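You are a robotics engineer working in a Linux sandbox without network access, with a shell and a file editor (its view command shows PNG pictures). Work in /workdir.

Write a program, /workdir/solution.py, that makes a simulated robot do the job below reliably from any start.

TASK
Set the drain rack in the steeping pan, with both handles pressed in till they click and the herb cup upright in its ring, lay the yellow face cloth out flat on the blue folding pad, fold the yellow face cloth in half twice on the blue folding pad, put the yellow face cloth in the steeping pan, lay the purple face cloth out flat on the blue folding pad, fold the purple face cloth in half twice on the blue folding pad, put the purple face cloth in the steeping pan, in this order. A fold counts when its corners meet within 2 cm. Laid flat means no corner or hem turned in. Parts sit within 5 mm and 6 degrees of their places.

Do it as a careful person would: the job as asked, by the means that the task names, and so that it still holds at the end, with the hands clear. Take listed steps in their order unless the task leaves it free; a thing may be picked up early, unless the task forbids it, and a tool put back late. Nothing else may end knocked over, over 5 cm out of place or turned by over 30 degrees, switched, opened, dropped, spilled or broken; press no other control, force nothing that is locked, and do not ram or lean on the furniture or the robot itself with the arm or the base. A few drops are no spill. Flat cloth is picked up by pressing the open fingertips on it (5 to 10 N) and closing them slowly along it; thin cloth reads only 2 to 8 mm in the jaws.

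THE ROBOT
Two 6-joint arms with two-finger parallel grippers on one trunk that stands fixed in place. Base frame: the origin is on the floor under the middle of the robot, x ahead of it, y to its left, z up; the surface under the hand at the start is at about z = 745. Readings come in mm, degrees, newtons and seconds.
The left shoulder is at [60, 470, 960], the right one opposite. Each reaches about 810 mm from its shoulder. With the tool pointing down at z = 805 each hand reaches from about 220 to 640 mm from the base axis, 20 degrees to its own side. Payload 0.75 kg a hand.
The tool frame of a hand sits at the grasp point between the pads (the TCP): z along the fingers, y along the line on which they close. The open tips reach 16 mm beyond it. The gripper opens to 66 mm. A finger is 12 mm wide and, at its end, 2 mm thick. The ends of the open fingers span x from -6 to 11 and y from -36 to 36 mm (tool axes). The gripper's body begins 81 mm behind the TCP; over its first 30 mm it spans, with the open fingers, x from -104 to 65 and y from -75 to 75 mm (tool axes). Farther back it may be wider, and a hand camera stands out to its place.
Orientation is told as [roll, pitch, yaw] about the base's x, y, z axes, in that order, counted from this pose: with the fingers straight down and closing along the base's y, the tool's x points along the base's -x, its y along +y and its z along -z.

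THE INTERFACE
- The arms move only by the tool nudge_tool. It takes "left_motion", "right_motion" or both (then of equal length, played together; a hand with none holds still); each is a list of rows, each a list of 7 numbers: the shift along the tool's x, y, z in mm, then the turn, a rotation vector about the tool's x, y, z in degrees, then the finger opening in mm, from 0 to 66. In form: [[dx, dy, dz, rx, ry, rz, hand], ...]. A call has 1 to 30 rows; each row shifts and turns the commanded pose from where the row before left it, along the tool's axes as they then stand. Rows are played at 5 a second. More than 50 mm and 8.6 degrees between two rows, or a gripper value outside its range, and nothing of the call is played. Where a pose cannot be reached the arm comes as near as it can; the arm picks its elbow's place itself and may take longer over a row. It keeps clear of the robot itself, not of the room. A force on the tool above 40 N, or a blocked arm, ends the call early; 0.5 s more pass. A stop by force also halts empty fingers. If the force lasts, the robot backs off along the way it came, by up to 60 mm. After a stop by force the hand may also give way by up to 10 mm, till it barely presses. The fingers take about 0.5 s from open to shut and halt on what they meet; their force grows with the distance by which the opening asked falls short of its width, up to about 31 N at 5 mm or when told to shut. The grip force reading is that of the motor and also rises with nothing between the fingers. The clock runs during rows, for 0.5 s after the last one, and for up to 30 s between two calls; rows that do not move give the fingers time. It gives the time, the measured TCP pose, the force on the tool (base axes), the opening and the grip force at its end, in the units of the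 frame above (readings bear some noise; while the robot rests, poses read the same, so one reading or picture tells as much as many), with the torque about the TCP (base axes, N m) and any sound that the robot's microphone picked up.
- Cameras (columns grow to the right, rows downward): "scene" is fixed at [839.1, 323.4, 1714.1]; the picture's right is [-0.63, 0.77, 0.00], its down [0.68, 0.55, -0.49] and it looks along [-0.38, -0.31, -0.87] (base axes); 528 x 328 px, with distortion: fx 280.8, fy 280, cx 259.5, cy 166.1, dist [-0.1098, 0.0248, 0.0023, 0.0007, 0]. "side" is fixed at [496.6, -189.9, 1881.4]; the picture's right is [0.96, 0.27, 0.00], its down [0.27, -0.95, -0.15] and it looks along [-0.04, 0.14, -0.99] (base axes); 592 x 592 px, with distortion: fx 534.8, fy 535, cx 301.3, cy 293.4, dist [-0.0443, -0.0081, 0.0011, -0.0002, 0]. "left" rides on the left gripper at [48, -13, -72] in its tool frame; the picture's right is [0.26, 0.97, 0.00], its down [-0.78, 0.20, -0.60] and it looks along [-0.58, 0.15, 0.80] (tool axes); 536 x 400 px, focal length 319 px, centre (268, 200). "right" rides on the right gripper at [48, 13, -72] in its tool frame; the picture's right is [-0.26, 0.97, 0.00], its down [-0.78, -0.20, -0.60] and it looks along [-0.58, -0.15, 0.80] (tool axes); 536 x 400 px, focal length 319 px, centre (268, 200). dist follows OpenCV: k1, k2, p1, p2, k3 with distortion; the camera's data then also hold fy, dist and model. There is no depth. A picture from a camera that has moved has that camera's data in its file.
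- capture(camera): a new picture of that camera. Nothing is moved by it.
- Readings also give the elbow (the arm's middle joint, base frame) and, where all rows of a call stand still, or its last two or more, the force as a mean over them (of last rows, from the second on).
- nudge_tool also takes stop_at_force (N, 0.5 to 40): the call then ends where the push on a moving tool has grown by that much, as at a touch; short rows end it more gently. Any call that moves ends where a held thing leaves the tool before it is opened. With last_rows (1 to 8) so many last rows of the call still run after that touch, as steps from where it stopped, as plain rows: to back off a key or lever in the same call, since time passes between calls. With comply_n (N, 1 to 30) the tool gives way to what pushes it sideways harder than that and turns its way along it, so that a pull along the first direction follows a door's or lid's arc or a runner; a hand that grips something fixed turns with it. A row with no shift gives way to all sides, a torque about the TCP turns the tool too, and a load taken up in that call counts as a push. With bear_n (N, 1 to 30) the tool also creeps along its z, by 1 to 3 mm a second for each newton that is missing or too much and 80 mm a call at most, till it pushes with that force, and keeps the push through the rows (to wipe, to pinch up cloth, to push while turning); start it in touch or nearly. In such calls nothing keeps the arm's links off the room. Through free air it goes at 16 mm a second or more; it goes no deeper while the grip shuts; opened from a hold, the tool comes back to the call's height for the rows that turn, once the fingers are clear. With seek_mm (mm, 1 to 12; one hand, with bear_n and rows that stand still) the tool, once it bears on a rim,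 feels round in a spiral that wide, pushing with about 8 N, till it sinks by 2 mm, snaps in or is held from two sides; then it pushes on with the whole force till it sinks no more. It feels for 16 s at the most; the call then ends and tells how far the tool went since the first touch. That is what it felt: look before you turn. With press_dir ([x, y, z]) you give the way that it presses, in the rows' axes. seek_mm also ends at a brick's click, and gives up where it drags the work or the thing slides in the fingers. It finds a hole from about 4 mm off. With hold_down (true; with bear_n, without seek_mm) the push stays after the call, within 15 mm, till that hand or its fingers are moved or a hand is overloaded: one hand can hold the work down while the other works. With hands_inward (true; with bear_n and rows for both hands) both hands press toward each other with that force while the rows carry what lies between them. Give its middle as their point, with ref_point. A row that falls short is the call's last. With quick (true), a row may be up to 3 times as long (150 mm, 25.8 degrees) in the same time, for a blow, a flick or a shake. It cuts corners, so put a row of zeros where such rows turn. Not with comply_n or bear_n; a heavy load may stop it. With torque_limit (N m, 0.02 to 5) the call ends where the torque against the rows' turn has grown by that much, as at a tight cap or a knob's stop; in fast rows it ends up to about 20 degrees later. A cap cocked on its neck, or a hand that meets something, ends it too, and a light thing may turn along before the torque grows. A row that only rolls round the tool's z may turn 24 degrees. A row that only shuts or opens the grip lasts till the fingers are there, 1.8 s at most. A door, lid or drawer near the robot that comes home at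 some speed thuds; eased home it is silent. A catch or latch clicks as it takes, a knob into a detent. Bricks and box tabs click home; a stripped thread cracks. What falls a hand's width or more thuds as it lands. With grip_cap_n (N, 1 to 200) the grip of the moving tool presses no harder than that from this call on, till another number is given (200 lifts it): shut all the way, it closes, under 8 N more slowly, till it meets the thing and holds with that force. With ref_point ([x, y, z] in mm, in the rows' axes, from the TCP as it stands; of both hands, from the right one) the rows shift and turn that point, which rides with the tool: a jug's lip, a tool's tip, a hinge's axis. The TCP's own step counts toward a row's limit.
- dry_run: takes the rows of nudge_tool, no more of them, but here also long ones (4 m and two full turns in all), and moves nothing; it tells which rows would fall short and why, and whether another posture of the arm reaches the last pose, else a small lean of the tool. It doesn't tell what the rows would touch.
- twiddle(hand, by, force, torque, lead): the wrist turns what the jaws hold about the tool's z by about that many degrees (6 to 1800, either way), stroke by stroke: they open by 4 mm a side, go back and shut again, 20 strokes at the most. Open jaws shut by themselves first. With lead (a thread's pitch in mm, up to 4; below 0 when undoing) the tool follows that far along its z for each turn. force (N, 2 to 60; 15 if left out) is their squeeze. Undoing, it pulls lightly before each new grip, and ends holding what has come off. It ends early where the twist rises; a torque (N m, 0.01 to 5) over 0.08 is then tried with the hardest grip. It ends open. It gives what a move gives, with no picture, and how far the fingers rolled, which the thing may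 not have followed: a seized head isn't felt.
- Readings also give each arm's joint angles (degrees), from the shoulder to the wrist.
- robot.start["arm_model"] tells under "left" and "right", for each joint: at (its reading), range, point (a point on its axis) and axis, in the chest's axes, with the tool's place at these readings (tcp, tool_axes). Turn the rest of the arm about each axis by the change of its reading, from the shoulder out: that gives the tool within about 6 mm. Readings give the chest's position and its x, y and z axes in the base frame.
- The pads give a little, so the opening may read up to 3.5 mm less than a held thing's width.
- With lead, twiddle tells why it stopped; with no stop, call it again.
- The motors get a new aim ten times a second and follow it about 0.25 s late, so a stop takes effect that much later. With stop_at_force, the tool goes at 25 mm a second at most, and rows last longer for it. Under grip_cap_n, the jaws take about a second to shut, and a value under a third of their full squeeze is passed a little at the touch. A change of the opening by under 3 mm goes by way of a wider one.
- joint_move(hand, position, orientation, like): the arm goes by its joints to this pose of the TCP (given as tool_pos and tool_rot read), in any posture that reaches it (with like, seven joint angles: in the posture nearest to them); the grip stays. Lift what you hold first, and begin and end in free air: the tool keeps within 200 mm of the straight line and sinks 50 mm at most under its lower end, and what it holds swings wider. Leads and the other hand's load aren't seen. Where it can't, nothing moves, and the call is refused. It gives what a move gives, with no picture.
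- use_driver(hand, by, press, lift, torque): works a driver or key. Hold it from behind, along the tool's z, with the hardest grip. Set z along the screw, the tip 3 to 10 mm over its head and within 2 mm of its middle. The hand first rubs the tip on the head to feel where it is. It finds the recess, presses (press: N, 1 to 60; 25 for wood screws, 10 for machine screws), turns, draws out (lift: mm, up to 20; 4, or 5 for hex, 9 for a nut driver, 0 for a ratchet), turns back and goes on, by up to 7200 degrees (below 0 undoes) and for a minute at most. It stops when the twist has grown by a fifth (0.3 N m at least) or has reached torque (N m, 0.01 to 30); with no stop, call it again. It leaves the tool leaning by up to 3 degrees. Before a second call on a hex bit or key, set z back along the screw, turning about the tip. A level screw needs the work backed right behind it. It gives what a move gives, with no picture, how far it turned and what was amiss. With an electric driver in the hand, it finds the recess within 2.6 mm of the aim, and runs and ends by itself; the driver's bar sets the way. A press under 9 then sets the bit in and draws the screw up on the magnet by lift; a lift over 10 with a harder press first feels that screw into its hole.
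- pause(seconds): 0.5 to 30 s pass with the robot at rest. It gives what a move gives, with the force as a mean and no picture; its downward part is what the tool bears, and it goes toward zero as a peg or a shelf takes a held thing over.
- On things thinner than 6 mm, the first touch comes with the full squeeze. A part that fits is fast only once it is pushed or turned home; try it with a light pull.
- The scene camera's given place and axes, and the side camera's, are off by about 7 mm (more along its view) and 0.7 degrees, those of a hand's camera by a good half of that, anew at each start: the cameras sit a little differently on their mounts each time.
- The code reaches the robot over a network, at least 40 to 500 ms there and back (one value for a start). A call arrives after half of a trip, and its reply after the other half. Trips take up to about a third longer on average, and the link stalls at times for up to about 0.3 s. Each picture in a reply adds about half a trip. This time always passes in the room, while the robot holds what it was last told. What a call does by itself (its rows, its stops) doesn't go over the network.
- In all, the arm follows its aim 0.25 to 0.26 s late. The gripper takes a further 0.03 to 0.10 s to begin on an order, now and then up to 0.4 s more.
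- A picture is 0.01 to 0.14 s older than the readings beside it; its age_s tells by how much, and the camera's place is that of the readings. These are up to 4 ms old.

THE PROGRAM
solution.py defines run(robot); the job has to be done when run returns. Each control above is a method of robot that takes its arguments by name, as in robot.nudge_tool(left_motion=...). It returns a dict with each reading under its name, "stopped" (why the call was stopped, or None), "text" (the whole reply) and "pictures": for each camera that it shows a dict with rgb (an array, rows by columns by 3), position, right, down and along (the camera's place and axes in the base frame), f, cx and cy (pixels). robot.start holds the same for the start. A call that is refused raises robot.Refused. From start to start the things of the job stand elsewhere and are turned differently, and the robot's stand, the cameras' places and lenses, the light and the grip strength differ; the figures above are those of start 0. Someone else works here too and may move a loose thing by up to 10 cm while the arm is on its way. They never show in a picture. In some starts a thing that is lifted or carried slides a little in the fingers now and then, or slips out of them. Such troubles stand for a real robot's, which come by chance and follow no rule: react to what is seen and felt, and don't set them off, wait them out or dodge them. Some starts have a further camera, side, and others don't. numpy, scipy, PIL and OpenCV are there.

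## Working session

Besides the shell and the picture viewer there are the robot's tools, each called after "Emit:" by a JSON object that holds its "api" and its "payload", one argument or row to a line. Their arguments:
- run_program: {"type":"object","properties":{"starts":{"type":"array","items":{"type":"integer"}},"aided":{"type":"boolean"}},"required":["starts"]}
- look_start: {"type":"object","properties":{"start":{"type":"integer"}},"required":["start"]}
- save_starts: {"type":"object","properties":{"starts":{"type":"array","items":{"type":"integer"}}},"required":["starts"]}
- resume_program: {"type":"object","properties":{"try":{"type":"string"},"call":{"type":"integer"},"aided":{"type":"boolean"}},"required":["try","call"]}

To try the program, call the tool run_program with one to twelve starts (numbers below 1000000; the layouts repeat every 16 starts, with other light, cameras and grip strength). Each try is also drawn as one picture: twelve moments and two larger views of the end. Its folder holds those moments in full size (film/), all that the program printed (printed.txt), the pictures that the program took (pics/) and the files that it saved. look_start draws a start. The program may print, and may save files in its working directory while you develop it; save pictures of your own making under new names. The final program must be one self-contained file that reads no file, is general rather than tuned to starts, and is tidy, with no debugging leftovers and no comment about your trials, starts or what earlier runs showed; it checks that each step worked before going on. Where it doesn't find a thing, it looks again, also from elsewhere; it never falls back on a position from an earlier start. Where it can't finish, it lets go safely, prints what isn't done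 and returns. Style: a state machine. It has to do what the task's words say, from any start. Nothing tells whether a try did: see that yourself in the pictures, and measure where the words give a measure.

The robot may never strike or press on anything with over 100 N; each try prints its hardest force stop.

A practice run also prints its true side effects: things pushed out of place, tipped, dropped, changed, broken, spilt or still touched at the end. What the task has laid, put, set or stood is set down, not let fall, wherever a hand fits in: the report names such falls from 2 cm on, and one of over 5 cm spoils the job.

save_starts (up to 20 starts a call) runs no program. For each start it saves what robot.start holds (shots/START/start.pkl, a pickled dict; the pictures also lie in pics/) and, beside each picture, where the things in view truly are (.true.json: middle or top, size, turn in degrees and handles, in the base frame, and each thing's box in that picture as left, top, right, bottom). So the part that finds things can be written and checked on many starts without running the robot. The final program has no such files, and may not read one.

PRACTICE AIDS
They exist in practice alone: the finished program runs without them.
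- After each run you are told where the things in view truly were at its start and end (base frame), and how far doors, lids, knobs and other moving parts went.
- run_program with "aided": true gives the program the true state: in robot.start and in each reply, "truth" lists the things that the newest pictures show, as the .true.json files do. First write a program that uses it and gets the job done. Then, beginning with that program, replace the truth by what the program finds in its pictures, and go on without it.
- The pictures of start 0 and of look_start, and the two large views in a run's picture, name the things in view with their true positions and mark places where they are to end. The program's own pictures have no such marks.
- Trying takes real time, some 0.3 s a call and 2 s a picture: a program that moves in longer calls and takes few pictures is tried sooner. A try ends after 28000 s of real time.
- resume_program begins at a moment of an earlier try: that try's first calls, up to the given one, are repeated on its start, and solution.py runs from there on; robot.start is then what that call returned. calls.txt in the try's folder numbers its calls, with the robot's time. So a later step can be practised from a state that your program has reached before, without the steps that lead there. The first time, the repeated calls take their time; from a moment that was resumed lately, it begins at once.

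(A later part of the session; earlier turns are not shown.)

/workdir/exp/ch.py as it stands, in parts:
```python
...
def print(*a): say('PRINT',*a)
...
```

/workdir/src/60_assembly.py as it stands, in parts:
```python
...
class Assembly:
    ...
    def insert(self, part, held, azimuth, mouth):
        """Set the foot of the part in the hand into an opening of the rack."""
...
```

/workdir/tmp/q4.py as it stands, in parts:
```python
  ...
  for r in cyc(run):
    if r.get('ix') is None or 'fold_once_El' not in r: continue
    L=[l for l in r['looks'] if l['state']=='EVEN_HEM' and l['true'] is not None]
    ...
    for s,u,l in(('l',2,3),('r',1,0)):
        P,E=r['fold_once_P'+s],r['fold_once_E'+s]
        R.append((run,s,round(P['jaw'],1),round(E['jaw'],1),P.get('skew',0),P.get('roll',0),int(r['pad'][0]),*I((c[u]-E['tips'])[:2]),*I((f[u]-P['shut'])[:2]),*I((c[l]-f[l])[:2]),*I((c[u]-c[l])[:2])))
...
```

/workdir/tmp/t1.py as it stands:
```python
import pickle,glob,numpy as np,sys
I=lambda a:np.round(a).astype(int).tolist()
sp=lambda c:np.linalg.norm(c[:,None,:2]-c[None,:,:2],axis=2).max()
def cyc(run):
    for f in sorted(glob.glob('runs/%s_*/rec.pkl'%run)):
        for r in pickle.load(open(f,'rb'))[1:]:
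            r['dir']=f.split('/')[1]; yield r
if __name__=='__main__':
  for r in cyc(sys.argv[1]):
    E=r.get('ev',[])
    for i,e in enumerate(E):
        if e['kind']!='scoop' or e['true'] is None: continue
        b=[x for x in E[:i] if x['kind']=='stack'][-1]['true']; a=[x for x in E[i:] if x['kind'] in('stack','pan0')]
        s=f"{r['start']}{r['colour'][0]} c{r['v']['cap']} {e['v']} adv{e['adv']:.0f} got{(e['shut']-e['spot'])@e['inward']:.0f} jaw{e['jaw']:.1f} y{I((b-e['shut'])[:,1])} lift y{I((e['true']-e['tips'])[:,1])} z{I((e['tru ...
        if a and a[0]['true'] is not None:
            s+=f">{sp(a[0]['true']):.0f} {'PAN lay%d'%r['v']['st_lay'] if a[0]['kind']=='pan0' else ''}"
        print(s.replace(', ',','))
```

Emit:
{"api": "run_program", "payload": {
  "starts": [96,97,98,99,100,101,102,103,104,105,106,107],
  "aided": true
}}

```text
start 96: the program ran to its end; ended at 1543 s after 933 calls; force stops 4, the hardest at 47 N; side effects: none; picture: runs/029_start96/film.png
truly, at the start (base frame, mm): drain rack middle [526.0, 46.0, 765.0], turned -60.0 degrees; herb cup middle [312.0, -481.0, 774.0], turned 107.0 degrees; lifting handle middle [356.0, -207.0, 778.0], turned 152.0 degrees; lifting handle middle [312.0, -378.0, 778.0], turned 94.0 degrees; face cloth middle [409.0, 358.0, 769.0], its own corners [[385.0, 430.0, 748.0], [337.0, 343.0, 749.0], [484.0, 290.0, 748.0], [389.0, 449.0, 789.0]], 25% lying open; blue folding pad top [495.0, 5.0, 749.0], turned 90.0 degrees; pan top [545.0, -330.0, 749.0], turned -90.0 degrees; face cloth middle [676.0, 386.0, 767.0], its own corners [[699.0, 387.0, 748.0], [670.0, 304.0, 784.0], [753.0, 467.0, 748.0], [652.0, 498.0, 748.0]], 33% lying open; steeping pan middle [545.0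, -330.0, 770.0], turned -90.0 degrees
truly, at the end (base frame, mm): drain rack middle [548.0, -332.0, 765.0], turned -90.0 degrees; herb cup middle [432.0, -398.0, 787.0], turned 100.0 degrees; lifting handle middle [428.0, -332.0, 797.0], turned 162.0 degrees; lifting handle middle [668.0, -332.0, 797.0], turned 47.0 degrees; face cloth middle [395.0, 18.0, 756.0], its own corners [[326.0, 145.0, 762.0], [346.0, 161.0, 760.0], [321.0, -111.0, 752.0], [323.0, -123.0, 755.0]], 51% lying open; blue folding pad top [495.0, 5.0, 749.0], turned 90.0 degrees; pan top [548.0, -330.0, 749.0], turned -90.0 degrees; face cloth middle [676.0, 386.0, 767.0], its own corners [[699.0, 387.0, 748.0], [670.0, 304.0, 784.0], [753.0, 467.0, 748.0], [652.0, 498.0, 748.0]], 33% lying open; steeping pan middle [548.0, -330.0, 770.0], turned -90.0 degrees

start 97: the program ran to its end; ended at 1592 s after 860 calls; force stops 6, the hardest at 56 N; side effects: none; picture: runs/029_start97/film.png
truly, at the start (base frame, mm): drain rack middle [525.0, -59.0, 765.0], turned 135.0 degrees; herb cup middle [299.0, -431.0, 774.0], turned -85.0 degrees; lifting handle middle [353.0, -553.0, 778.0], turned 76.0 degrees; lifting handle middle [313.0, -20.0, 782.0], turned -112.0 degrees; face cloth middle [333.0, 266.0, 768.0], its own corners [[323.0, 336.0, 748.0], [282.0, 244.0, 748.0], [408.0, 188.0, 748.0], [339.0, 369.0, 763.0]], 25% lying open; blue folding pad top [445.0, -45.0, 749.0], turned 90.0 degrees; pan top [495.0, -380.0, 749.0], turned -90.0 degrees; face cloth middle [550.0, 310.0, 767.0], its own corners [[584.0, 310.0, 749.0], [512.0, 231.0, 748.0], [556.0, 408.0, 777.0], [545.0, 449.0, 751.0]], 26% lying open; steeping pan middle [495.0, -380.0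, 770.0], turned -90.0 degrees
truly, at the end (base frame, mm): drain rack middle [498.0, -380.0, 765.0], turned 90.0 degrees; herb cup middle [614.0, -313.0, 787.0], turned -98.0 degrees; lifting handle middle [618.0, -379.0, 797.0], turned 82.0 degrees; lifting handle middle [378.0, -380.0, 797.0], turned -178.0 degrees; face cloth middle [348.0, -23.0, 758.0], its own corners [[295.0, -161.0, 752.0], [295.0, 111.0, 752.0], [293.0, 106.0, 760.0], [296.0, -166.0, 768.0]], 46% lying open; blue folding pad top [445.0, -45.0, 749.0], turned 90.0 degrees; pan top [496.0, -380.0, 749.0], turned 90.0 degrees; face cloth middle [559.0, 317.0, 767.0], its own corners [[587.0, 315.0, 748.0], [518.0, 234.0, 760.0], [553.0, 408.0, 776.0], [544.0, 451.0, 751.0]], 27% lying open; steeping pan middle [496.0, -380.0, 770.0], turned -90.0 degrees

start 98: the program ran to its end; ended at 1770 s after 1038 calls; force stops 5, the hardest at 58 N; side effects: none; picture: runs/029_start98/film.png
truly, at the start (base frame, mm): drain rack middle [459.0, 98.0, 765.0], turned -29.0 degrees; herb cup middle [327.0, -447.0, 774.0], turned -171.0 degrees; lifting handle middle [333.0, -128.0, 782.0], turned 121.0 degrees; lifting handle middle [465.0, -129.0, 782.0], turned 109.0 degrees; face cloth middle [320.0, 406.0, 769.0], its own corners [[282.0, 462.0, 748.0], [261.0, 360.0, 752.0], [402.0, 369.0, 748.0], [250.0, 465.0, 748.0]], 25% lying open; blue folding pad top [445.0, 55.0, 749.0], turned 90.0 degrees; pan top [495.0, -280.0, 749.0], turned -90.0 degrees; face cloth middle [539.0, 433.0, 767.0], its own corners [[571.0, 428.0, 748.0], [490.0, 358.0, 750.0], [550.0, 529.0, 776.0], [559.0, 572.0, 751.0]], 26% lying open; steeping pan middle [495.0, -280.0, 770.0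], turned -90.0 degrees
truly, at the end (base frame, mm): drain rack middle [510.0, -294.0, 765.0], turned -91.0 degrees; herb cup middle [394.0, -359.0, 787.0], turned 176.0 degrees; lifting handle middle [630.0, -296.0, 797.0], turned 57.0 degrees; lifting handle middle [390.0, -292.0, 797.0], turned 21.0 degrees; face cloth middle [362.0, 76.0, 755.0], its own corners [[413.0, 202.0, 755.0], [422.0, 226.0, 752.0], [458.0, -46.0, 752.0], [387.0, -74.0, 752.0]], 57% lying open; blue folding pad top [445.0, 55.0, 749.0], turned 90.0 degrees; pan top [509.0, -295.0, 749.0], turned -91.0 degrees; face cloth middle [540.0, 434.0, 767.0], its own corners [[571.0, 428.0, 748.0], [489.0, 350.0, 751.0], [550.0, 529.0, 776.0], [559.0, 572.0, 751.0]], 26% lying open; steeping pan middle [509.0, -295.0, 770.0], turned -91.0 degrees

start 99: the program ran to its end; ended at 1694 s after 774 calls; force stops 5, the hardest at 40 N; side effects: none; picture: runs/029_start99/film.png
truly, at the start (base frame, mm): drain rack middle [528.0, -43.0, 765.0], turned 170.0 degrees; herb cup middle [307.0, -530.0, 774.0], turned -162.0 degrees; lifting handle middle [338.0, -245.0, 782.0], turned 118.0 degrees; lifting handle middle [365.0, -59.0, 782.0], turned 112.0 degrees; face cloth middle [376.0, 252.0, 770.0], its own corners [[358.0, 321.0, 748.0], [312.0, 230.0, 750.0], [461.0, 172.0, 748.0], [334.0, 346.0, 763.0]], 23% lying open; blue folding pad top [445.0, -95.0, 749.0], turned 90.0 degrees; pan top [495.0, -430.0, 749.0], turned -90.0 degrees; face cloth middle [582.0, 292.0, 768.0], its own corners [[616.0, 292.0, 748.0], [555.0, 207.0, 751.0], [561.0, 385.0, 776.0], [568.0, 432.0, 752.0]], 25% lying open
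truly, at the end (base frame, mm): drain rack middle [476.0, -418.0, 765.0], turned 95.0 degrees; herb cup middle [591.0, -354.0, 787.0], turned 174.0 degrees; lifting handle middle [596.0, -408.0, 797.0], turned 86.0 degrees; lifting handle middle [357.0, -427.0, 797.0], turned 16.0 degrees; face cloth middle [499.0, -434.0, 771.0], its own corners [[439.0, -513.0, 766.0], [448.0, -511.0, 773.0], [444.0, -494.0, 761.0], [446.0, -505.0, 763.0]], 27% lying open; blue folding pad top [445.0, -95.0, 749.0], turned 90.0 degrees; pan top [475.0, -420.0, 749.0], turned 95.0 degrees; face cloth middle [582.0, 292.0, 768.0], its own corners [[616.0, 292.0, 748.0], [555.0, 207.0, 751.0], [561.0, 385.0, 776.0], [568.0, 432.0, 752.0]], 25% lying open; steeping pan middle [475.0, -420.0, 770.0], turned -85.0 degrees

start 100: the program ran to its end; ended at 1582 s after 822 calls; force stops 7, the hardest at 47 N; side effects: none; picture: runs/029_start100/film.png
truly, at the start (base frame, mm): drain rack middle [541.0, 38.0, 763.0], turned 91.0 degrees; herb cup middle [281.0, -345.0, 774.0], turned 6.0 degrees; lifting handle middle [325.0, -45.0, 782.0], turned 17.0 degrees; lifting handle middle [394.0, -106.0, 782.0], turned 43.0 degrees; face cloth middle [352.0, 362.0, 770.0], its own corners [[312.0, 420.0, 748.0], [305.0, 314.0, 748.0], [451.0, 307.0, 748.0], [314.0, 449.0, 779.0]], 27% lying open; blue folding pad top [445.0, 55.0, 749.0], turned 90.0 degrees; pan top [495.0, -280.0, 749.0], turned -90.0 degrees; face cloth middle [590.0, 467.0, 766.0], its own corners [[614.0, 468.0, 748.0], [577.0, 385.0, 783.0], [680.0, 530.0, 748.0], [572.0, 582.0, 748.0]], 33% lying open; steeping pan middle [495.0, -280.0, 770.0], turned -90.0 degrees
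truly, at the end (base frame, mm): drain rack middle [507.0, -307.0, 765.0], turned 91.0 degrees; herb cup middle [622.0, -239.0, 787.0], turned -18.0 degrees; lifting handle middle [627.0, -305.0, 797.0], turned -15.0 degrees; lifting handle middle [387.0, -308.0, 797.0], turned 49.0 degrees; face cloth middle [431.0, 73.0, 752.0], its own corners [[569.0, -65.0, 752.0], [568.0, 211.0, 752.0], [294.0, 208.0, 759.0], [297.0, -65.0, 764.0]], 100% lying open; blue folding pad top [445.0, 55.0, 749.0], turned 90.0 degrees; pan top [505.0, -305.0, 749.0], turned 90.0 degrees; face cloth middle [593.0, 477.0, 765.0], its own corners [[617.0, 477.0, 748.0], [597.0, 353.0, 748.0], [681.0, 531.0, 748.0], [572.0, 582.0, 748.0]], 34% lying open; steeping pan middle [505.0, -305.0, 770.0], turned -90.0 degrees

start 101: the program ran to its end; ended at 1560 s after 879 calls; force stops 4, the hardest at 44 N; side effects: none; picture: runs/029_start101/film.png
truly, at the start (base frame, mm): drain rack middle [495.0, -19.0, 765.0], turned -170.0 degrees; herb cup middle [335.0, -359.0, 774.0], turned 25.0 degrees; lifting handle middle [437.0, -506.0, 778.0], turned -41.0 degrees; lifting handle middle [319.0, -211.0, 778.0], turned 40.0 degrees; face cloth middle [377.0, 390.0, 770.0], its own corners [[334.0, 445.0, 748.0], [365.0, 339.0, 748.0], [476.0, 351.0, 751.0], [317.0, 459.0, 752.0]], 26% lying open; blue folding pad top [495.0, 5.0, 749.0], turned 90.0 degrees; pan top [545.0, -330.0, 749.0], turned -90.0 degrees; face cloth middle [692.0, 393.0, 765.0], its own corners [[720.0, 381.0, 748.0], [682.0, 298.0, 784.0], [776.0, 480.0, 748.0], [682.0, 503.0, 748.0]], 34% lying open; steeping pan middle [545.0, -330.0, 770.0], turned -90.0 degrees
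truly, at the end (base frame, mm): drain rack middle [544.0, -333.0, 765.0], turned 90.0 degrees; herb cup middle [660.0, -267.0, 787.0], turned 20.0 degrees; lifting handle middle [664.0, -333.0, 797.0], turned -53.0 degrees; lifting handle middle [424.0, -334.0, 797.0], turned -75.0 degrees; face cloth middle [527.0, -303.0, 774.0], its own corners [[471.0, -346.0, 761.0], [464.0, -379.0, 773.0], [462.0, -378.0, 764.0], [472.0, -371.0, 761.0]], 27% lying open; blue folding pad top [495.0, 5.0, 749.0], turned 90.0 degrees; pan top [546.0, -331.0, 749.0], turned 90.0 degrees; face cloth middle [378.0, -21.0, 761.0], its own corners [[316.0, -89.0, 755.0], [290.0, -75.0, 748.0], [292.0, -55.0, 756.0], [328.0, -86.0, 752.0]], 29% lying open; steeping pan middle [546.0, -331.0, 770.0], turned -90.0 degrees

start 102: the program ran to its end; ended at 1600 s after 842 calls; force stops 6, the hardest at 55 N; side effects: none; picture: runs/029_start102/film.png
truly, at the start (base frame, mm): drain rack middle [514.0, 58.0, 765.0], turned 53.0 degrees; herb cup middle [340.0, -361.0, 774.0], turned -153.0 degrees; lifting handle middle [316.0, -169.0, 782.0], turned 50.0 degrees; lifting handle middle [431.0, -162.0, 782.0], turned 131.0 degrees; face cloth middle [421.0, 380.0, 768.0], its own corners [[400.0, 448.0, 748.0], [368.0, 348.0, 748.0], [508.0, 316.0, 748.0], [401.0, 476.0, 766.0]], 26% lying open; blue folding pad top [495.0, 5.0, 749.0], turned 90.0 degrees; pan top [545.0, -330.0, 749.0], turned -90.0 degrees; face cloth middle [614.0, 414.0, 764.0], its own corners [[645.0, 408.0, 748.0], [569.0, 334.0, 748.0], [660.0, 512.0, 771.0], [641.0, 532.0, 748.0]], 27% lying open
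truly, at the end (base frame, mm): drain rack middle [548.0, -331.0, 765.0], turned 90.0 degrees; herb cup middle [664.0, -266.0, 787.0], turned -95.0 degrees; lifting handle middle [668.0, -331.0, 797.0], turned -17.0 degrees; lifting handle middle [428.0, -330.0, 797.0], turned 157.0 degrees; face cloth middle [528.0, -294.0, 772.0], its own corners [[474.0, -359.0, 773.0], [490.0, -351.0, 761.0], [480.0, -357.0, 763.0], [478.0, -370.0, 761.0]], 25% lying open; blue folding pad top [495.0, 5.0, 749.0], turned 90.0 degrees; pan top [548.0, -330.0, 749.0], turned 90.0 degrees; face cloth middle [476.0, 36.0, 752.0], its own corners [[628.0, -82.0, 760.0], [584.0, 188.0, 764.0], [317.0, 148.0, 752.0], [356.0, -115.0, 754.0]], 97% lying open; steeping pan middle [548.0, -330.0, 770.0], turned -90.0 degrees

start 103: the program ran to its end; ended at 1510 s after 820 calls; force stops 3, the hardest at 51 N; side effects: none; picture: runs/029_start103/film.png
truly, at the start (base frame, mm): drain rack middle [542.0, 1.0, 765.0], turned -56.0 degrees; herb cup middle [356.0, -447.0, 774.0], turned 145.0 degrees; lifting handle middle [340.0, -242.0, 781.0], turned -90.0 degrees; lifting handle middle [300.0, -358.0, 778.0], turned -45.0 degrees; face cloth middle [395.0, 323.0, 771.0], its own corners [[347.0, 375.0, 748.0], [371.0, 263.0, 748.0], [494.0, 292.0, 750.0], [338.0, 397.0, 757.0]], 25% lying open; blue folding pad top [495.0, 5.0, 749.0], turned 90.0 degrees; pan top [545.0, -330.0, 749.0], turned -90.0 degrees; face cloth middle [654.0, 362.0, 767.0], its own corners [[685.0, 355.0, 748.0], [606.0, 286.0, 748.0], [660.0, 458.0, 774.0], [672.0, 504.0, 748.0]], 26% lying open; steeping pan middle [545.0, -330.0, 770.0], turned -90.0 degrees
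truly, at the end (base frame, mm): drain rack middle [550.0, -330.0, 765.0], turned -90.0 degrees; herb cup middle [434.0, -397.0, 787.0], turned 142.0 degrees; lifting handle middle [430.0, -331.0, 797.0], turned -117.0 degrees; lifting handle middle [670.0, -329.0, 797.0], turned -97.0 degrees; face cloth middle [524.0, -307.0, 772.0], its own corners [[467.0, -386.0, 770.0], [479.0, -383.0, 768.0], [477.0, -371.0, 761.0], [472.0, -374.0, 778.0]], 26% lying open; blue folding pad top [495.0, 5.0, 749.0], turned 90.0 degrees; pan top [548.0, -329.0, 749.0], turned -90.0 degrees; face cloth middle [448.0, 49.0, 754.0], its own corners [[588.0, -70.0, 752.0], [397.0, -103.0, 758.0], [396.0, 169.0, 758.0], [546.0, 203.0, 757.0]], 78% lying open; steeping pan middle [548.0, -329.0, 770.0], turned -90.0 degrees

start 104: the program ran to its end; ended at 1839 s after 828 calls; force stops 6, the hardest at 56 N; side effects: none; picture: runs/029_start104/film.png
truly, at the start (base frame, mm): drain rack middle [463.0, 12.0, 765.0], turned 60.0 degrees; herb cup middle [293.0, -409.0, 774.0], turned 89.0 degrees; lifting handle middle [401.0, -191.0, 782.0], turned -95.0 degrees; lifting handle middle [306.0, -200.0, 782.0], turned -43.0 degrees; face cloth middle [339.0, 313.0, 770.0], its own corners [[289.0, 364.0, 748.0], [301.0, 255.0, 748.0], [436.0, 289.0, 748.0], [285.0, 394.0, 771.0]], 26% lying open; blue folding pad top [445.0, -45.0, 749.0], turned 90.0 degrees; pan top [495.0, -380.0, 749.0], turned -90.0 degrees; face cloth middle [634.0, 342.0, 767.0], its own corners [[657.0, 325.0, 748.0], [570.0, 283.0, 753.0], [753.0, 373.0, 748.0], [680.0, 447.0, 748.0]], 32% lying open; steeping pan middle [495.0, -380.0, 770.0], turned -90.0 degrees
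truly, at the end (base frame, mm): drain rack middle [506.0, -460.0, 765.0], turned 82.0 degrees; herb cup middle [630.0, -411.0, 787.0], turned 83.0 degrees; lifting handle middle [387.0, -443.0, 797.0], turned -72.0 degrees; lifting handle middle [625.0, -477.0, 797.0], turned -89.0 degrees; face cloth middle [352.0, -21.0, 755.0], its own corners [[289.0, -164.0, 759.0], [291.0, 107.0, 767.0], [287.0, 119.0, 753.0], [287.0, -159.0, 754.0]], 49% lying open; blue folding pad top [445.0, -45.0, 749.0], turned 90.0 degrees; pan top [504.0, -461.0, 749.0], turned 82.0 degrees; face cloth middle [634.0, 342.0, 767.0], its own corners [[657.0, 325.0, 748.0], [570.0, 283.0, 753.0], [753.0, 373.0, 748.0], [680.0, 447.0, 748.0]], 32% lying open; steeping pan middle [504.0, -461.0, 770.0], turned -98.0 degrees

start 105: the program ran to its end; ended at 1320 s after 505 calls; force stops 0; side effects: yellow cloth is still touched; picture: runs/029_start105/film.png
truly, at the start (base frame, mm): drain rack middle [571.0, 18.0, 765.0], turned 62.0 degrees; herb cup middle [338.0, -388.0, 774.0], turned 169.0 degrees; lifting handle middle [314.0, -289.0, 778.0], turned 95.0 degrees; lifting handle middle [348.0, -80.0, 782.0], turned -83.0 degrees; face cloth middle [391.0, 384.0, 770.0], its own corners [[364.0, 448.0, 748.0], [351.0, 344.0, 748.0], [475.0, 318.0, 749.0], [362.0, 477.0, 775.0]], 25% lying open; blue folding pad top [495.0, 5.0, 749.0], turned 90.0 degrees; pan top [545.0, -330.0, 749.0], turned -90.0 degrees; face cloth middle [653.0, 368.0, 765.0], its own corners [[678.0, 359.0, 748.0], [592.0, 303.0, 763.0], [766.0, 412.0, 748.0], [663.0, 517.0, 748.0]], 37% lying open; steeping pan middle [545.0, -330.0, 770.0], turned -90.0 degrees
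truly, at the end (base frame, mm): drain rack middle [550.0, -329.0, 765.0], turned 90.0 degrees; herb cup middle [666.0, -264.0, 787.0], turned 171.0 degrees; lifting handle middle [670.0, -330.0, 797.0], turned 33.0 degrees; lifting handle middle [430.0, -329.0, 797.0], turned -88.0 degrees; face cloth middle [342.0, -311.0, 872.0], its own corners [[290.0, -348.0, 1051.0], [329.0, -387.0, 816.0], [385.0, -175.0, 752.0], [318.0, -381.0, 783.0]], 24% lying open; blue folding pad top [495.0, 5.0, 749.0], turned 90.0 degrees; pan top [548.0, -330.0, 749.0], turned 90.0 degrees; face cloth middle [653.0, 368.0, 765.0], its own corners [[678.0, 359.0, 748.0], [592.0, 303.0, 763.0], [766.0, 412.0, 748.0], [663.0, 517.0, 748.0]], 37% lying open; steeping pan middle [548.0, -330.0, 770.0], turned -90.0 degrees

start 106: the program ran to its end; ended at 1634 s after 866 calls; force stops 12, the hardest at 61 N; side effects: none; picture: runs/029_start106/film.png
truly, at the start (base frame, mm): drain rack middle [490.0, 86.0, 765.0], turned -64.0 degrees; herb cup middle [290.0, -399.0, 774.0], turned -92.0 degrees; lifting handle middle [418.0, -123.0, 782.0], turned 97.0 degrees; lifting handle middle [276.0, -318.0, 778.0], turned 0.0 degrees; face cloth middle [334.0, 428.0, 767.0], its own corners [[317.0, 503.0, 748.0], [275.0, 410.0, 748.0], [411.0, 364.0, 748.0], [375.0, 509.0, 774.0]], 27% lying open; blue folding pad top [445.0, 55.0, 749.0], turned 90.0 degrees; pan top [495.0, -280.0, 749.0], turned -90.0 degrees; face cloth middle [527.0, 419.0, 765.0], its own corners [[560.0, 419.0, 750.0], [487.0, 339.0, 748.0], [606.0, 483.0, 791.0], [517.0, 560.0, 752.0]], 30% lying open; steeping pan middle [495.0, -280.0, 770.0], turned -90.0 degrees
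truly, at the end (base frame, mm): drain rack middle [531.0, -425.0, 765.0], turned -89.0 degrees; herb cup middle [416.0, -493.0, 787.0], turned -119.0 degrees; lifting handle middle [411.0, -427.0, 797.0], turned 55.0 degrees; lifting handle middle [651.0, -424.0, 797.0], turned -45.0 degrees; face cloth middle [362.0, 54.0, 756.0], its own corners [[291.0, 186.0, 763.0], [317.0, -88.0, 760.0], [293.0, -82.0, 762.0], [291.0, 193.0, 759.0]], 50% lying open; blue folding pad top [445.0, 55.0, 749.0], turned 90.0 degrees; pan top [531.0, -427.0, 749.0], turned -89.0 degrees; face cloth middle [527.0, 419.0, 765.0], its own corners [[560.0, 419.0, 750.0], [487.0, 339.0, 748.0], [606.0, 483.0, 791.0], [517.0, 560.0, 752.0]], 30% lying open; steeping pan middle [531.0, -427.0, 770.0], turned -89.0 degrees

start 107: the program ran to its end; ended at 1553 s after 957 calls; force stops 3, the hardest at 48 N; side effects: none; picture: runs/029_start107/film.png
truly, at the start (base frame, mm): drain rack middle [531.0, 6.0, 765.0], turned -77.0 degrees; herb cup middle [291.0, -415.0, 774.0], turned -80.0 degrees; lifting handle middle [300.0, -499.0, 778.0], turned -178.0 degrees; lifting handle middle [310.0, -92.0, 782.0], turned 87.0 degrees; face cloth middle [366.0, 316.0, 768.0], its own corners [[355.0, 387.0, 748.0], [311.0, 295.0, 748.0], [446.0, 229.0, 748.0], [362.0, 413.0, 760.0]], 26% lying open; blue folding pad top [445.0, 5.0, 749.0], turned 90.0 degrees; pan top [495.0, -330.0, 749.0], turned -90.0 degrees; face cloth middle [570.0, 427.0, 762.0], its own corners [[590.0, 400.0, 748.0], [516.0, 340.0, 769.0], [690.0, 421.0, 748.0], [605.0, 543.0, 748.0]], 41% lying open; steeping pan middle [495.0, -330.0, 770.0], turned -90.0 degrees
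truly, at the end (base frame, mm): drain rack middle [500.0, -334.0, 765.0], turned -90.0 degrees; herb cup middle [384.0, -401.0, 787.0], turned -29.0 degrees; lifting handle middle [620.0, -333.0, 797.0], turned 173.0 degrees; lifting handle middle [380.0, -334.0, 797.0], turned 69.0 degrees; face cloth middle [363.0, 201.0, 756.0], its own corners [[270.0, 37.0, 752.0], [411.0, 148.0, 752.0], [418.0, 392.0, 762.0], [480.0, 128.0, 752.0]], 55% lying open; blue folding pad top [445.0, 5.0, 749.0], turned 90.0 degrees; pan top [499.0, -332.0, 749.0], turned -90.0 degrees; face cloth middle [570.0, 427.0, 762.0], its own corners [[590.0, 400.0, 748.0], [516.0, 340.0, 769.0], [690.0, 421.0, 748.0], [605.0, 543.0, 748.0]], 41% lying open; steeping pan middle [499.0, -332.0, 770.0], turned -90.0 degrees
```

```bash
cd /workdir && for s in 96 97 98 99 100 101 102 103 104 105 106 107; do echo "== $s: $(grep -c '> fold_once' runs/029_start$s/dev.log) f1, $(grep -c '> fold_twice' runs/029_start$s/dev.log) f2, $(grep -c '> stroke' runs/029_start$s/dev.log) str, $(grep -c '> stow' runs/029_start$s/dev.log) stow, $(grep -c '> spread' runs/029_start$s/dev.log) spr, $(grep -c '> hang' runs/029_start$s/dev.log) hang"; grep "PRINT\|Error" runs/029_start$s/dev.log | sed 's/PRINT //; s/The [a-z]* cloth is opened again: //' | sort | uniq -c | cut -c1-110; done
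```

```text
== 96: 6 f1, 6 f2, 14 str, 1 stow, 12 spr, 8 hang
      1 EVEN_HEM: the yellow cloth stayed on a fingertip
      1 FOLD_ONCE: the pinch caught no cloth
      2 FOLD_TWICE: the pinch caught no cloth
      2 FOLD_TWICE: the pinch did not catch just the two layers
      1 LAY_OUT: the pinch caught no cloth
      1 Not done: folding the purple cloth and putting it in the pan
      1 Not done: folding the yellow cloth and putting it in the pan
      1 not in pan
      1 the corners of the first fold do not meet
      1 the corners of the second fold do not meet
      1 the first fold failed
== 97: 7 f1, 4 f2, 10 str, 0 stow, 17 spr, 5 hang
      3 FOLD_ONCE: the pinch caught no cloth
      1 FOLD_TWICE: the pinch caught no cloth
      1 FOLD_TWICE: the pinch did not catch just the two layers
      1 LAY_OUT: the cloth slipped out of the fingers
      3 LAY_OUT: the pinch caught no cloth
      1 Not done: folding the purple cloth and putting it in the pan
      1 Not done: folding the yellow cloth and putting it in the pan
      1 the corners of the first fold do not meet
      2 the corners of the second fold do not meet
      1 the first fold failed
== 98: 9 f1, 5 f2, 20 str, 0 stow, 16 spr, 3 hang
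      5 FOLD_ONCE: the pinch caught no cloth
      5 FOLD_TWICE: the pinch caught no cloth
      1 LAY_OUT: the pinch caught no cloth
      1 Not done: folding the purple cloth and putting it in the pan
      1 Not done: folding the yellow cloth and putting it in the pan
      4 the corners of the first fold do not meet
== 99: 6 f1, 1 f2, 8 str, 1 stow, 15 spr, 8 hang
      3 FOLD_ONCE: the pinch caught no cloth
      2 LAY_OUT: the pinch caught no cloth
      1 Not done: folding the purple cloth and putting it in the pan
      1 Not done: folding the yellow cloth and putting it in the pan
      1 the corners of the first fold do not meet
      1 the first fold failed
== 100: 7 f1, 3 f2, 11 str, 1 stow, 11 spr, 7 hang
      3 FOLD_ONCE: the pinch caught no cloth
      1 LAY_OUT: the pinch caught no cloth
      1 Not done: folding the purple cloth and putting it in the pan
      1 Not done: folding the yellow cloth and putting it in the pan
      1 not in pan
      1 the corners of the first fold do not meet
      2 the corners of the second fold do not meet
== 101: 8 f1, 3 f2, 12 str, 1 stow, 14 spr, 5 hang
      3 FOLD_ONCE: the pinch caught no cloth
      4 LAY_OUT: the pinch caught no cloth
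      1 Not done: folding the purple cloth and putting it in the pan
      1 the corners of the second fold do not meet
      2 the first fold failed
== 102: 5 f1, 4 f2, 9 str, 2 stow, 9 spr, 11 hang
      1 FOLD_ONCE: the pinch caught no cloth
      1 FOLD_TWICE: the pinch did not catch just the two layers
      1 LAY_OUT: the pinch caught no cloth
      1 Not done: folding the purple cloth and putting it in the pan
      1 forced
      1 the corners of the second fold do not meet
      1 the first fold failed
== 103: 4 f1, 4 f2, 6 str, 1 stow, 16 spr, 11 hang
      1 LAY_OUT: the cloth slipped out of the fingers
      4 LAY_OUT: the pinch caught no cloth
      1 Not done: folding the purple cloth and putting it in the pan
      3 the corners of the second fold do not meet
== 104: 5 f1, 2 f2, 15 str, 0 stow, 14 spr, 2 hang
      2 FOLD_TWICE: the pinch caught no cloth
      4 LAY_OUT: the pinch caught no cloth
      1 Not done: folding the purple cloth and putting it in the pan
      1 Not done: folding the yellow cloth and putting it in the pan
      2 the corners of the first fold do not meet
      2 the first fold failed
== 105: 0 f1, 0 f2, 0 str, 0 stow, 1 spr, 1 hang
     28 LAY_OUT: the yellow cloth stayed on a fingertip
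      1 Not done: folding the purple cloth and putting it in the pan
      1 Not done: folding the yellow cloth and putting it in the pan
== 106: 12 f1, 2 f2, 12 str, 0 stow, 11 spr, 5 hang
      9 FOLD_ONCE: the pinch caught no cloth
      1 FOLD_TWICE: the pinch caught no cloth
      1 FOLD_TWICE: the pinch did not catch just the two layers
      2 LAY_OUT: the pinch caught no cloth
      1 Not done: folding the purple cloth and putting it in the pan
      1 Not done: folding the yellow cloth and putting it in the pan
      2 the corners of the first fold do not meet
== 107: 8 f1, 2 f2, 20 str, 1 stow, 10 spr, 9 hang
      4 FOLD_ONCE: the pinch caught no cloth
      1 LAY_OUT: the cloth slipped out of the fingers
      1 LAY_OUT: the pinch caught no cloth
      1 Not done: folding the purple cloth and putting it in the pan
      1 Not done: folding the yellow cloth and putting it in the pan
      1 it does not lie folded in the pan
      2 the corners of the first fold do not meet
      1 the corners of the second fold do not meet
```

```bash
cd /workdir && cat > tmp/u1.py <<'E'
import sys; sys.path.insert(0,'tmp')
from t1 import *
for r in cyc(sys.argv[1]):
    if r.get('ix') is None: continue
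    E=r.get('ev',[]); s=f"{r['start']}{r['colour'][0]} c{r['v']['cap']} "
    for h in'lr':
        P=r.get('fold_once_P'+h)
        if P: s+=f"{P['skew']},{P['jaw']:.1f} "
    if 'fold_once_El' not in r: print(s,'MISS'); continue
    for e in E:
        c=e.get('true')
        if e['kind']=='hem' and c is not None:
            g=np.array([c[2]-c[3],c[1]-c[0]])[:,:2]; s+=f" {I(g.ravel())}"+('' if e['r'] is None else f"e{I((e['r']-g).ravel())}")
    print(s.replace(', ',',')[:260])
E
timeout 100 ./py tmp/u1.py 029 | grep -v MISS; for r in 027 028 029; do echo $r $(cat runs/${r}_*/dev.log | grep -c '> fold_once') $(cat runs/${r}_*/dev.log | grep -c 'SETBACK fold_once') $(cat runs/${r}_*/dev.log | grep -c '> fold_twice') $(cat runs/${r}_*/dev.log | grep -c 'SETBACK fold_twice'); done
```

```text
100y c200 0,3.4 35,2.6  [0,-17,-16,-1]e[3,2,16,-5] [-1,-15,-15,-7]e[1,-1,15,3] [0,-16,-14,-11]e[-8,-7,15,8] [-5,-21,-11,-16]e[2,-4,13,15] [-6,-14,-12,-8]e[6,-1,13,2]
100y c200 5,2.5 40,3.2  [5,-9,25,-11]e[2,3,-1,-1] [0,-13,12,-10]e[1,1,1,7] [-1,-13,6,-10]e[1,2,1,6] [-1,-13,4,-11]e[1,2,2,9] [-1,-14,5,-12]e[1,2,2,9] [-2,-14,5,-12]e[3,3,1,9]
100y c200 10,2.4 40,1.9  [-5,-15,1,-12]e[5,1,-1,6] [-5,-14,1,-14]e[7,1,-2,8] [-6,-13,2,-14]e[6,2,-2,7]
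100y c200 10,2.4 25,2.5  [3,-10,7,-16]e[0,-5,-3,8]
101y c12 20,2.6 40,4.5  [3,-12,9,-8]e[2,0,-11,-7] [-2,-12,11,-8]e[3,2,-12,-6]
101p c12 35,2.4 40,2.5  [-1,-19,-7,-10]e[0,-1,4,-3] [-4,-12,-5,-9]e[2,-3,5,-1]
101p c12 25,2.5 40,3.4  [-1,-21,20,-14]
101p c12 25,3.7 40,2.7  [-35,-13,-19,-5]e[33,11,25,5] [-32,-9,-19,-5]e[30,10,24,4] [-22,9,-29,23]e[11,-18,34,-24] [-21,10,-37,8]e[55,25,40,-9] [-27,4,-40,-9]e[70,55,45,12]
101p c12 30,2.6 40,2.7  [-4,-13,-2,-12]e[-4,-2,2,7] [1,-14,-3,-12]e[-2,-1,2,9] [0,-13,-2,-13]e[-1,0,0,11] [0,-12,-1,-13]e[-2,-2,1,9] [0,-11,-2,-13]e[-3,-1,0,9]
102y c200 30,2.9 40,3.6  [-22,-17,2,-15]e[0,-4,-2,9] [-15,-19,0,-15]e[8,0,2,8] [-8,-13,-1,-12]e[7,-2,1,4]
102p c200 20,2.5 30,2.5  [-5,-21,5,-13]e[0,6,2,5] [0,-19,1,-17]e[-1,4,-3,12] [-2,-19,3,-19]e[0,4,-2,14]
102p c200 20,2.4 40,2.7  [-9,-12,-6,-13]e[-4,-2,1,10] [0,-13,-6,-12]e[-4,-1,0,7] [0,-12,-6,-12]e[-4,-1,1,7] [-2,-13,-6,-12]e[-5,-1,2,11] [-1,-3,-7,-2]e[-1,1,-5,0] [-10,-15,6,-11]
102p c200 35,2.5 35,2.0  [0,-15,-1,-9]e[1,3,6,-5]
103y c12 20,2.7 40,2.9  [-8,-10,9,-7]e[0,2,-4,-4] [-3,-10,9,-7]e[0,1,-5,-6]
103y c12 35,2.7 30,2.5  [-2,-14,3,-10]e[0,2,7,2] [-1,-13,3,-13]e[-1,0,5,7] [-2,-14,2,-13]e[1,2,4,7]
103y c12 20,3.1 35,2.9  [-4,-15,9,-13]e[-5,4,-3,5] [0,-15,9,-13]e[-3,4,-4,6]
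103y c12 30,2.9 40,3.0  [-7,-13,-11,-8]e[3,-1,-4,5] [-5,-12,-1,-10]e[3,-2,-2,5] [-7,-12,-1,-10]e[3,-3,-1,5]
104y c200 20,2.6 15,2.5  [-1,-19,7,-12]e[1,1,1,7] [-1,-14,6,-10]e[2,1,-1,7] [-4,-17,5,-6]e[3,1,0,-1] [-4,-17,5,-6]e[6,2,0,-1] [-4,-17,5,-6]e[4,1,2,0] [-3,-8,2,-1]e[1,1,4,-1] [-3,-8,2,-1]e[2,1,4,3] [1,-10,2,-1]e[4,1,4,6]
104y c200 25,2.3 10,2.6  [-1,-15,6,-12]e[-2,1,1,5] [2,-13,8,-11]e[-2,0,38,40]
104y c200 20,2.8 15,2.2  [-53,-25,-11,-14]
104y c200 20,3.0 15,2.3  [-7,-18,2,-11]e[-8,1,1,10] [-1,-14,2,-9]e[-5,-1,0,11] [6,-8,0,-4]e[-6,-1,1,12] [6,-10,0,-4]e[-6,-1,3,2] [1,-18,-1,-11]e[20,13,2,8] [4,-16,0,-14]e[-3,-1,2,11]
104y c200 20,2.6 15,2.3  [-14,-21,6,-8]e[-3,2,1,1] [2,-11,2,-3]e[-4,-1,3,6] [3,-11,2,-3]e[-4,1,3,8] [4,-13,6,0]e[-4,0,3,1]
106y c200 0,3.3 35,3.5  [-5,-7,-8,-4]e[6,1,2,5] [-8,-13,-8,-4]e[11,-1,6,6] [-8,-13,-8,-4]e[9,-1,3,3] [-9,-13,-2,-12]e[12,-1,-2,12] [-11,-13,-1,-10]e[12,-1,-3,10] [-11,-13,-1,-10]e[11,-1,-1,9]
106y c200 5,2.4 35,3.5  [0,-19,18,-12]e[2,-1,-5,-3] [0,-11,17,-6]e[3,0,2,-8] [-1,-11,17,-6]e[1,-1,-1,-5] [0,-11,17,-6]e[1,0,-6,-2] [0,-11,17,-6]e[1,0,-2,-3] [-1,-12,6,-5]e[4,0,-2,-2] [-1,-12,6,-5]e[2,-1,-3,0] [-4,-12,6,-3]e[2,-1,-4,1]
106y c200 10,5.0 30,3.4  [17,-11,27,-12]e[3,-2,-7,-3] [8,-13,27,-10]e[2,-5,-5,-3]
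107y c12 15,2.4 25,2.8  [-9,-15,1,-13]e[3,3,-1,9] [-5,-15,3,-16]e[2,1,-2,13] [-6,-15,4,-16]e[2,2,-3,12] [-7,-17,4,-15]e[6,1,-1,9]
107y c12 25,2.0 20,2.7  [-22,-4,-12,-5]e[19,4,11,0] [-23,-14,-8,-11]e[19,16,7,7] [-23,-17,-8,-17]e[19,16,8,10] [-27,-30,-2,-23]e[-15,-5,3,19] [-17,-21,-5,-14]e[-3,-2,1,10] [-19,-18,-4,-23]e[-3,-5,4,21]
107y c12 20,2.6 25,2.6  [4,-12,6,-14]e[3,1,-1,9] [-8,-22,5,-19]e[5,-2,-5,18] [-8,-22,5,-19]e[5,0,-4,18] [-6,-14,5,-16]e[4,0,-5,19] [-6,-14,4,-16]e[5,-1,-1,13] [-7,-11,4,-14]e[5,2,-4,11]
107y c12 15,2.7 30,2.7  [-1,-13,-1,-9]e[-1,2,0,3] [0,-12,0,-11]e[1,1,0,6] [0,-12,1,-12]e[4,-1,-1,8] [-1,-12,0,-11]e[4,0,-1,6]
96y c200 30,2.5 35,2.9  [-18,-17,11,-11]e[-1,6,-5,1] [-10,-13,5,-13]e[7,6,0,1]
96y c200 20,3.0 40,2.3  [-21,-19,-23,-14]e[22,21,25,12] [-23,-23,-23,-14]e[25,24,25,12] [12,-18,-27,-5]e[27,21,28,3] [9,-15,-24,-12]e[6,-11,25,11] [7,-18,-23,-17]e[23,20,26,16] [1,-27,-23,-27]e[45,21,26,28]
96y c200 35,4.0 35,3.5  [-4,-19,6,-19]e[2,2,-5,10]
96y c200 30,2.5 40,2.5  [-1,-7,-11,-2]e[2,-1,6,0] [0,-9,-5,-11]e[1,-3,1,10] [-2,-9,-3,-12]e[4,-3,1,11] [-3,-10,-2,-14]e[2,-4,-1,12] [-5,-10,-2,-13]e[4,-3,-1,11] [-5,-11,-1,-13]e[3,-1,0,12]
96y c200 30,2.4 35,2.5  [-1,-14,2,-14]e[3,2,1,-3] [-3,-7,3,-4]e[9,6,0,-4] [-6,-16,2,-7]e[8,4,1,-1] [-4,-5,2,-3]e[38,20,-1,-1] [-20,-16,1,-9]e[12,3,1,1] [-20,-16,2,-12]e[20,7,-1,7] [-20,-16,2,-12]e[22,5,1,6]
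97y c12 25,2.4 10,4.1  [-15,-20,4,-15]e[-4,0,-3,9] [-7,-20,3,-17]e[3,3,-1,9]
97y c12 35,2.8 10,2.5  [-6,-16,10,-15]e[2,0,-5,9] [-5,-12,9,-14]e[2,-1,-1,11] [-5,-13,9,-14]e[2,-3,-4,4]
97y c12 25,2.8 15,4.0  [-20,-19,-3,-17]e[13,4,-2,12] [-23,-38,5,-25]e[2,1,-6,22] [-23,-38,5,-25]e[-5,0,-6,21] [-4,-18,0,-13]e[4,-1,-1,11] [-9,-15,0,-11]e[1,-3,-1,5] [-3,-8,0,-6]e[0,0,-1,0] [-3,-8,0,-6]e[2,-2,-1,0] [-2,-9,0,-6]e[42,5,5,-2]
97y c12 15,2.7 20,4.4  [3,-14,4,-15]e[4,-2,-6,7] [-2,-14,6,-12]
98y c200 0,3.2 20,2.7  [-5,-11,-2,-9]e[-2,0,-2,5] [1,-12,1,-12]e[-2,0,-2,7] [-1,-12,1,-11]e[-1,-1,1,6] [-2,-11,1,-10]e[1,-1,0,6] [-5,-17,6,-4]e[4,0,1,12] [-1,-15,17,-15]e[-1,0,0,6]
98y c200 5,3.5 40,2.5  [4,-16,-4,-7]e[-9,2,4,1] [7,-16,-5,-6]e[-2,4,6,7] [7,-16,-5,-6]e[-3,3,6,3] [7,-16,-3,-10]e[-1,4,6,5] [7,-16,-3,-10]e[-4,4,6,6] [5,-18,-3,-12]e[-5,3,6,10] [5,-18,-1,-12]e[-4,2,5,6] [5,-18,-1,-12]e[-7,3,5,7] [5,-18,-1,-12]e[-4,4,6,9]
98y c200 0,3.3 30,3.4  [13,-20,23,-16]e[-5,4,3,-2] [8,-17,21,-12]e[-3,4,3,-2] [8,-17,21,-12]e[-4,5,1,-1] [5,-17,15,-16]e[-3,6,-1,13] [5,-17,10,-17]e[-11,0,-1,17] [5,-15,10,-16]e[-3,4,-1,14]
98y c200 10,2.4 35,2.9  [-15,-13,-26,-11]e[-1,-4,32,6] [-5,-13,-28,-13]e[8,-1,35,6] [-7,-15,-29,-15]e[6,-2,42,4] [-7,-9,-30,-10]e[8,-2,38,4] [-7,-9,-30,-10]e[9,-2,44,1] [-4,-9,-30,-9]e[7,0,38,2] [-6,-10,-32,-10]e[8,0,39,5] [-6,-10,-32,-10]e[27,-22,38,4]
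99y c12 40,2.4 5,2.7  [-5,-19,8,-15]e[3,1,3,12] [-89,-128,0,-25]
99y c12 15,3.0 15,5.1  [-1,-15,23,-11]e[-2,-1,5,-2] [2,-6,15,-7]e[-1,-1,1,4] [0,-9,15,-7]e[-1,-1,3,7] [0,-9,15,-7]e[-1,-1,5,4] [1,-12,15,-7]e[0,-1,7,6] [-3,-9,15,-7]e[1,-2,4,5]
99y c12 30,2.7 10,2.8  [-5,-10,-8,-9]e[4,-4,4,3] [-6,-8,-6,-11]e[3,-6,2,4]
027 28 5 36 14
028 31 0 33 7
029 77 32 36 16
```

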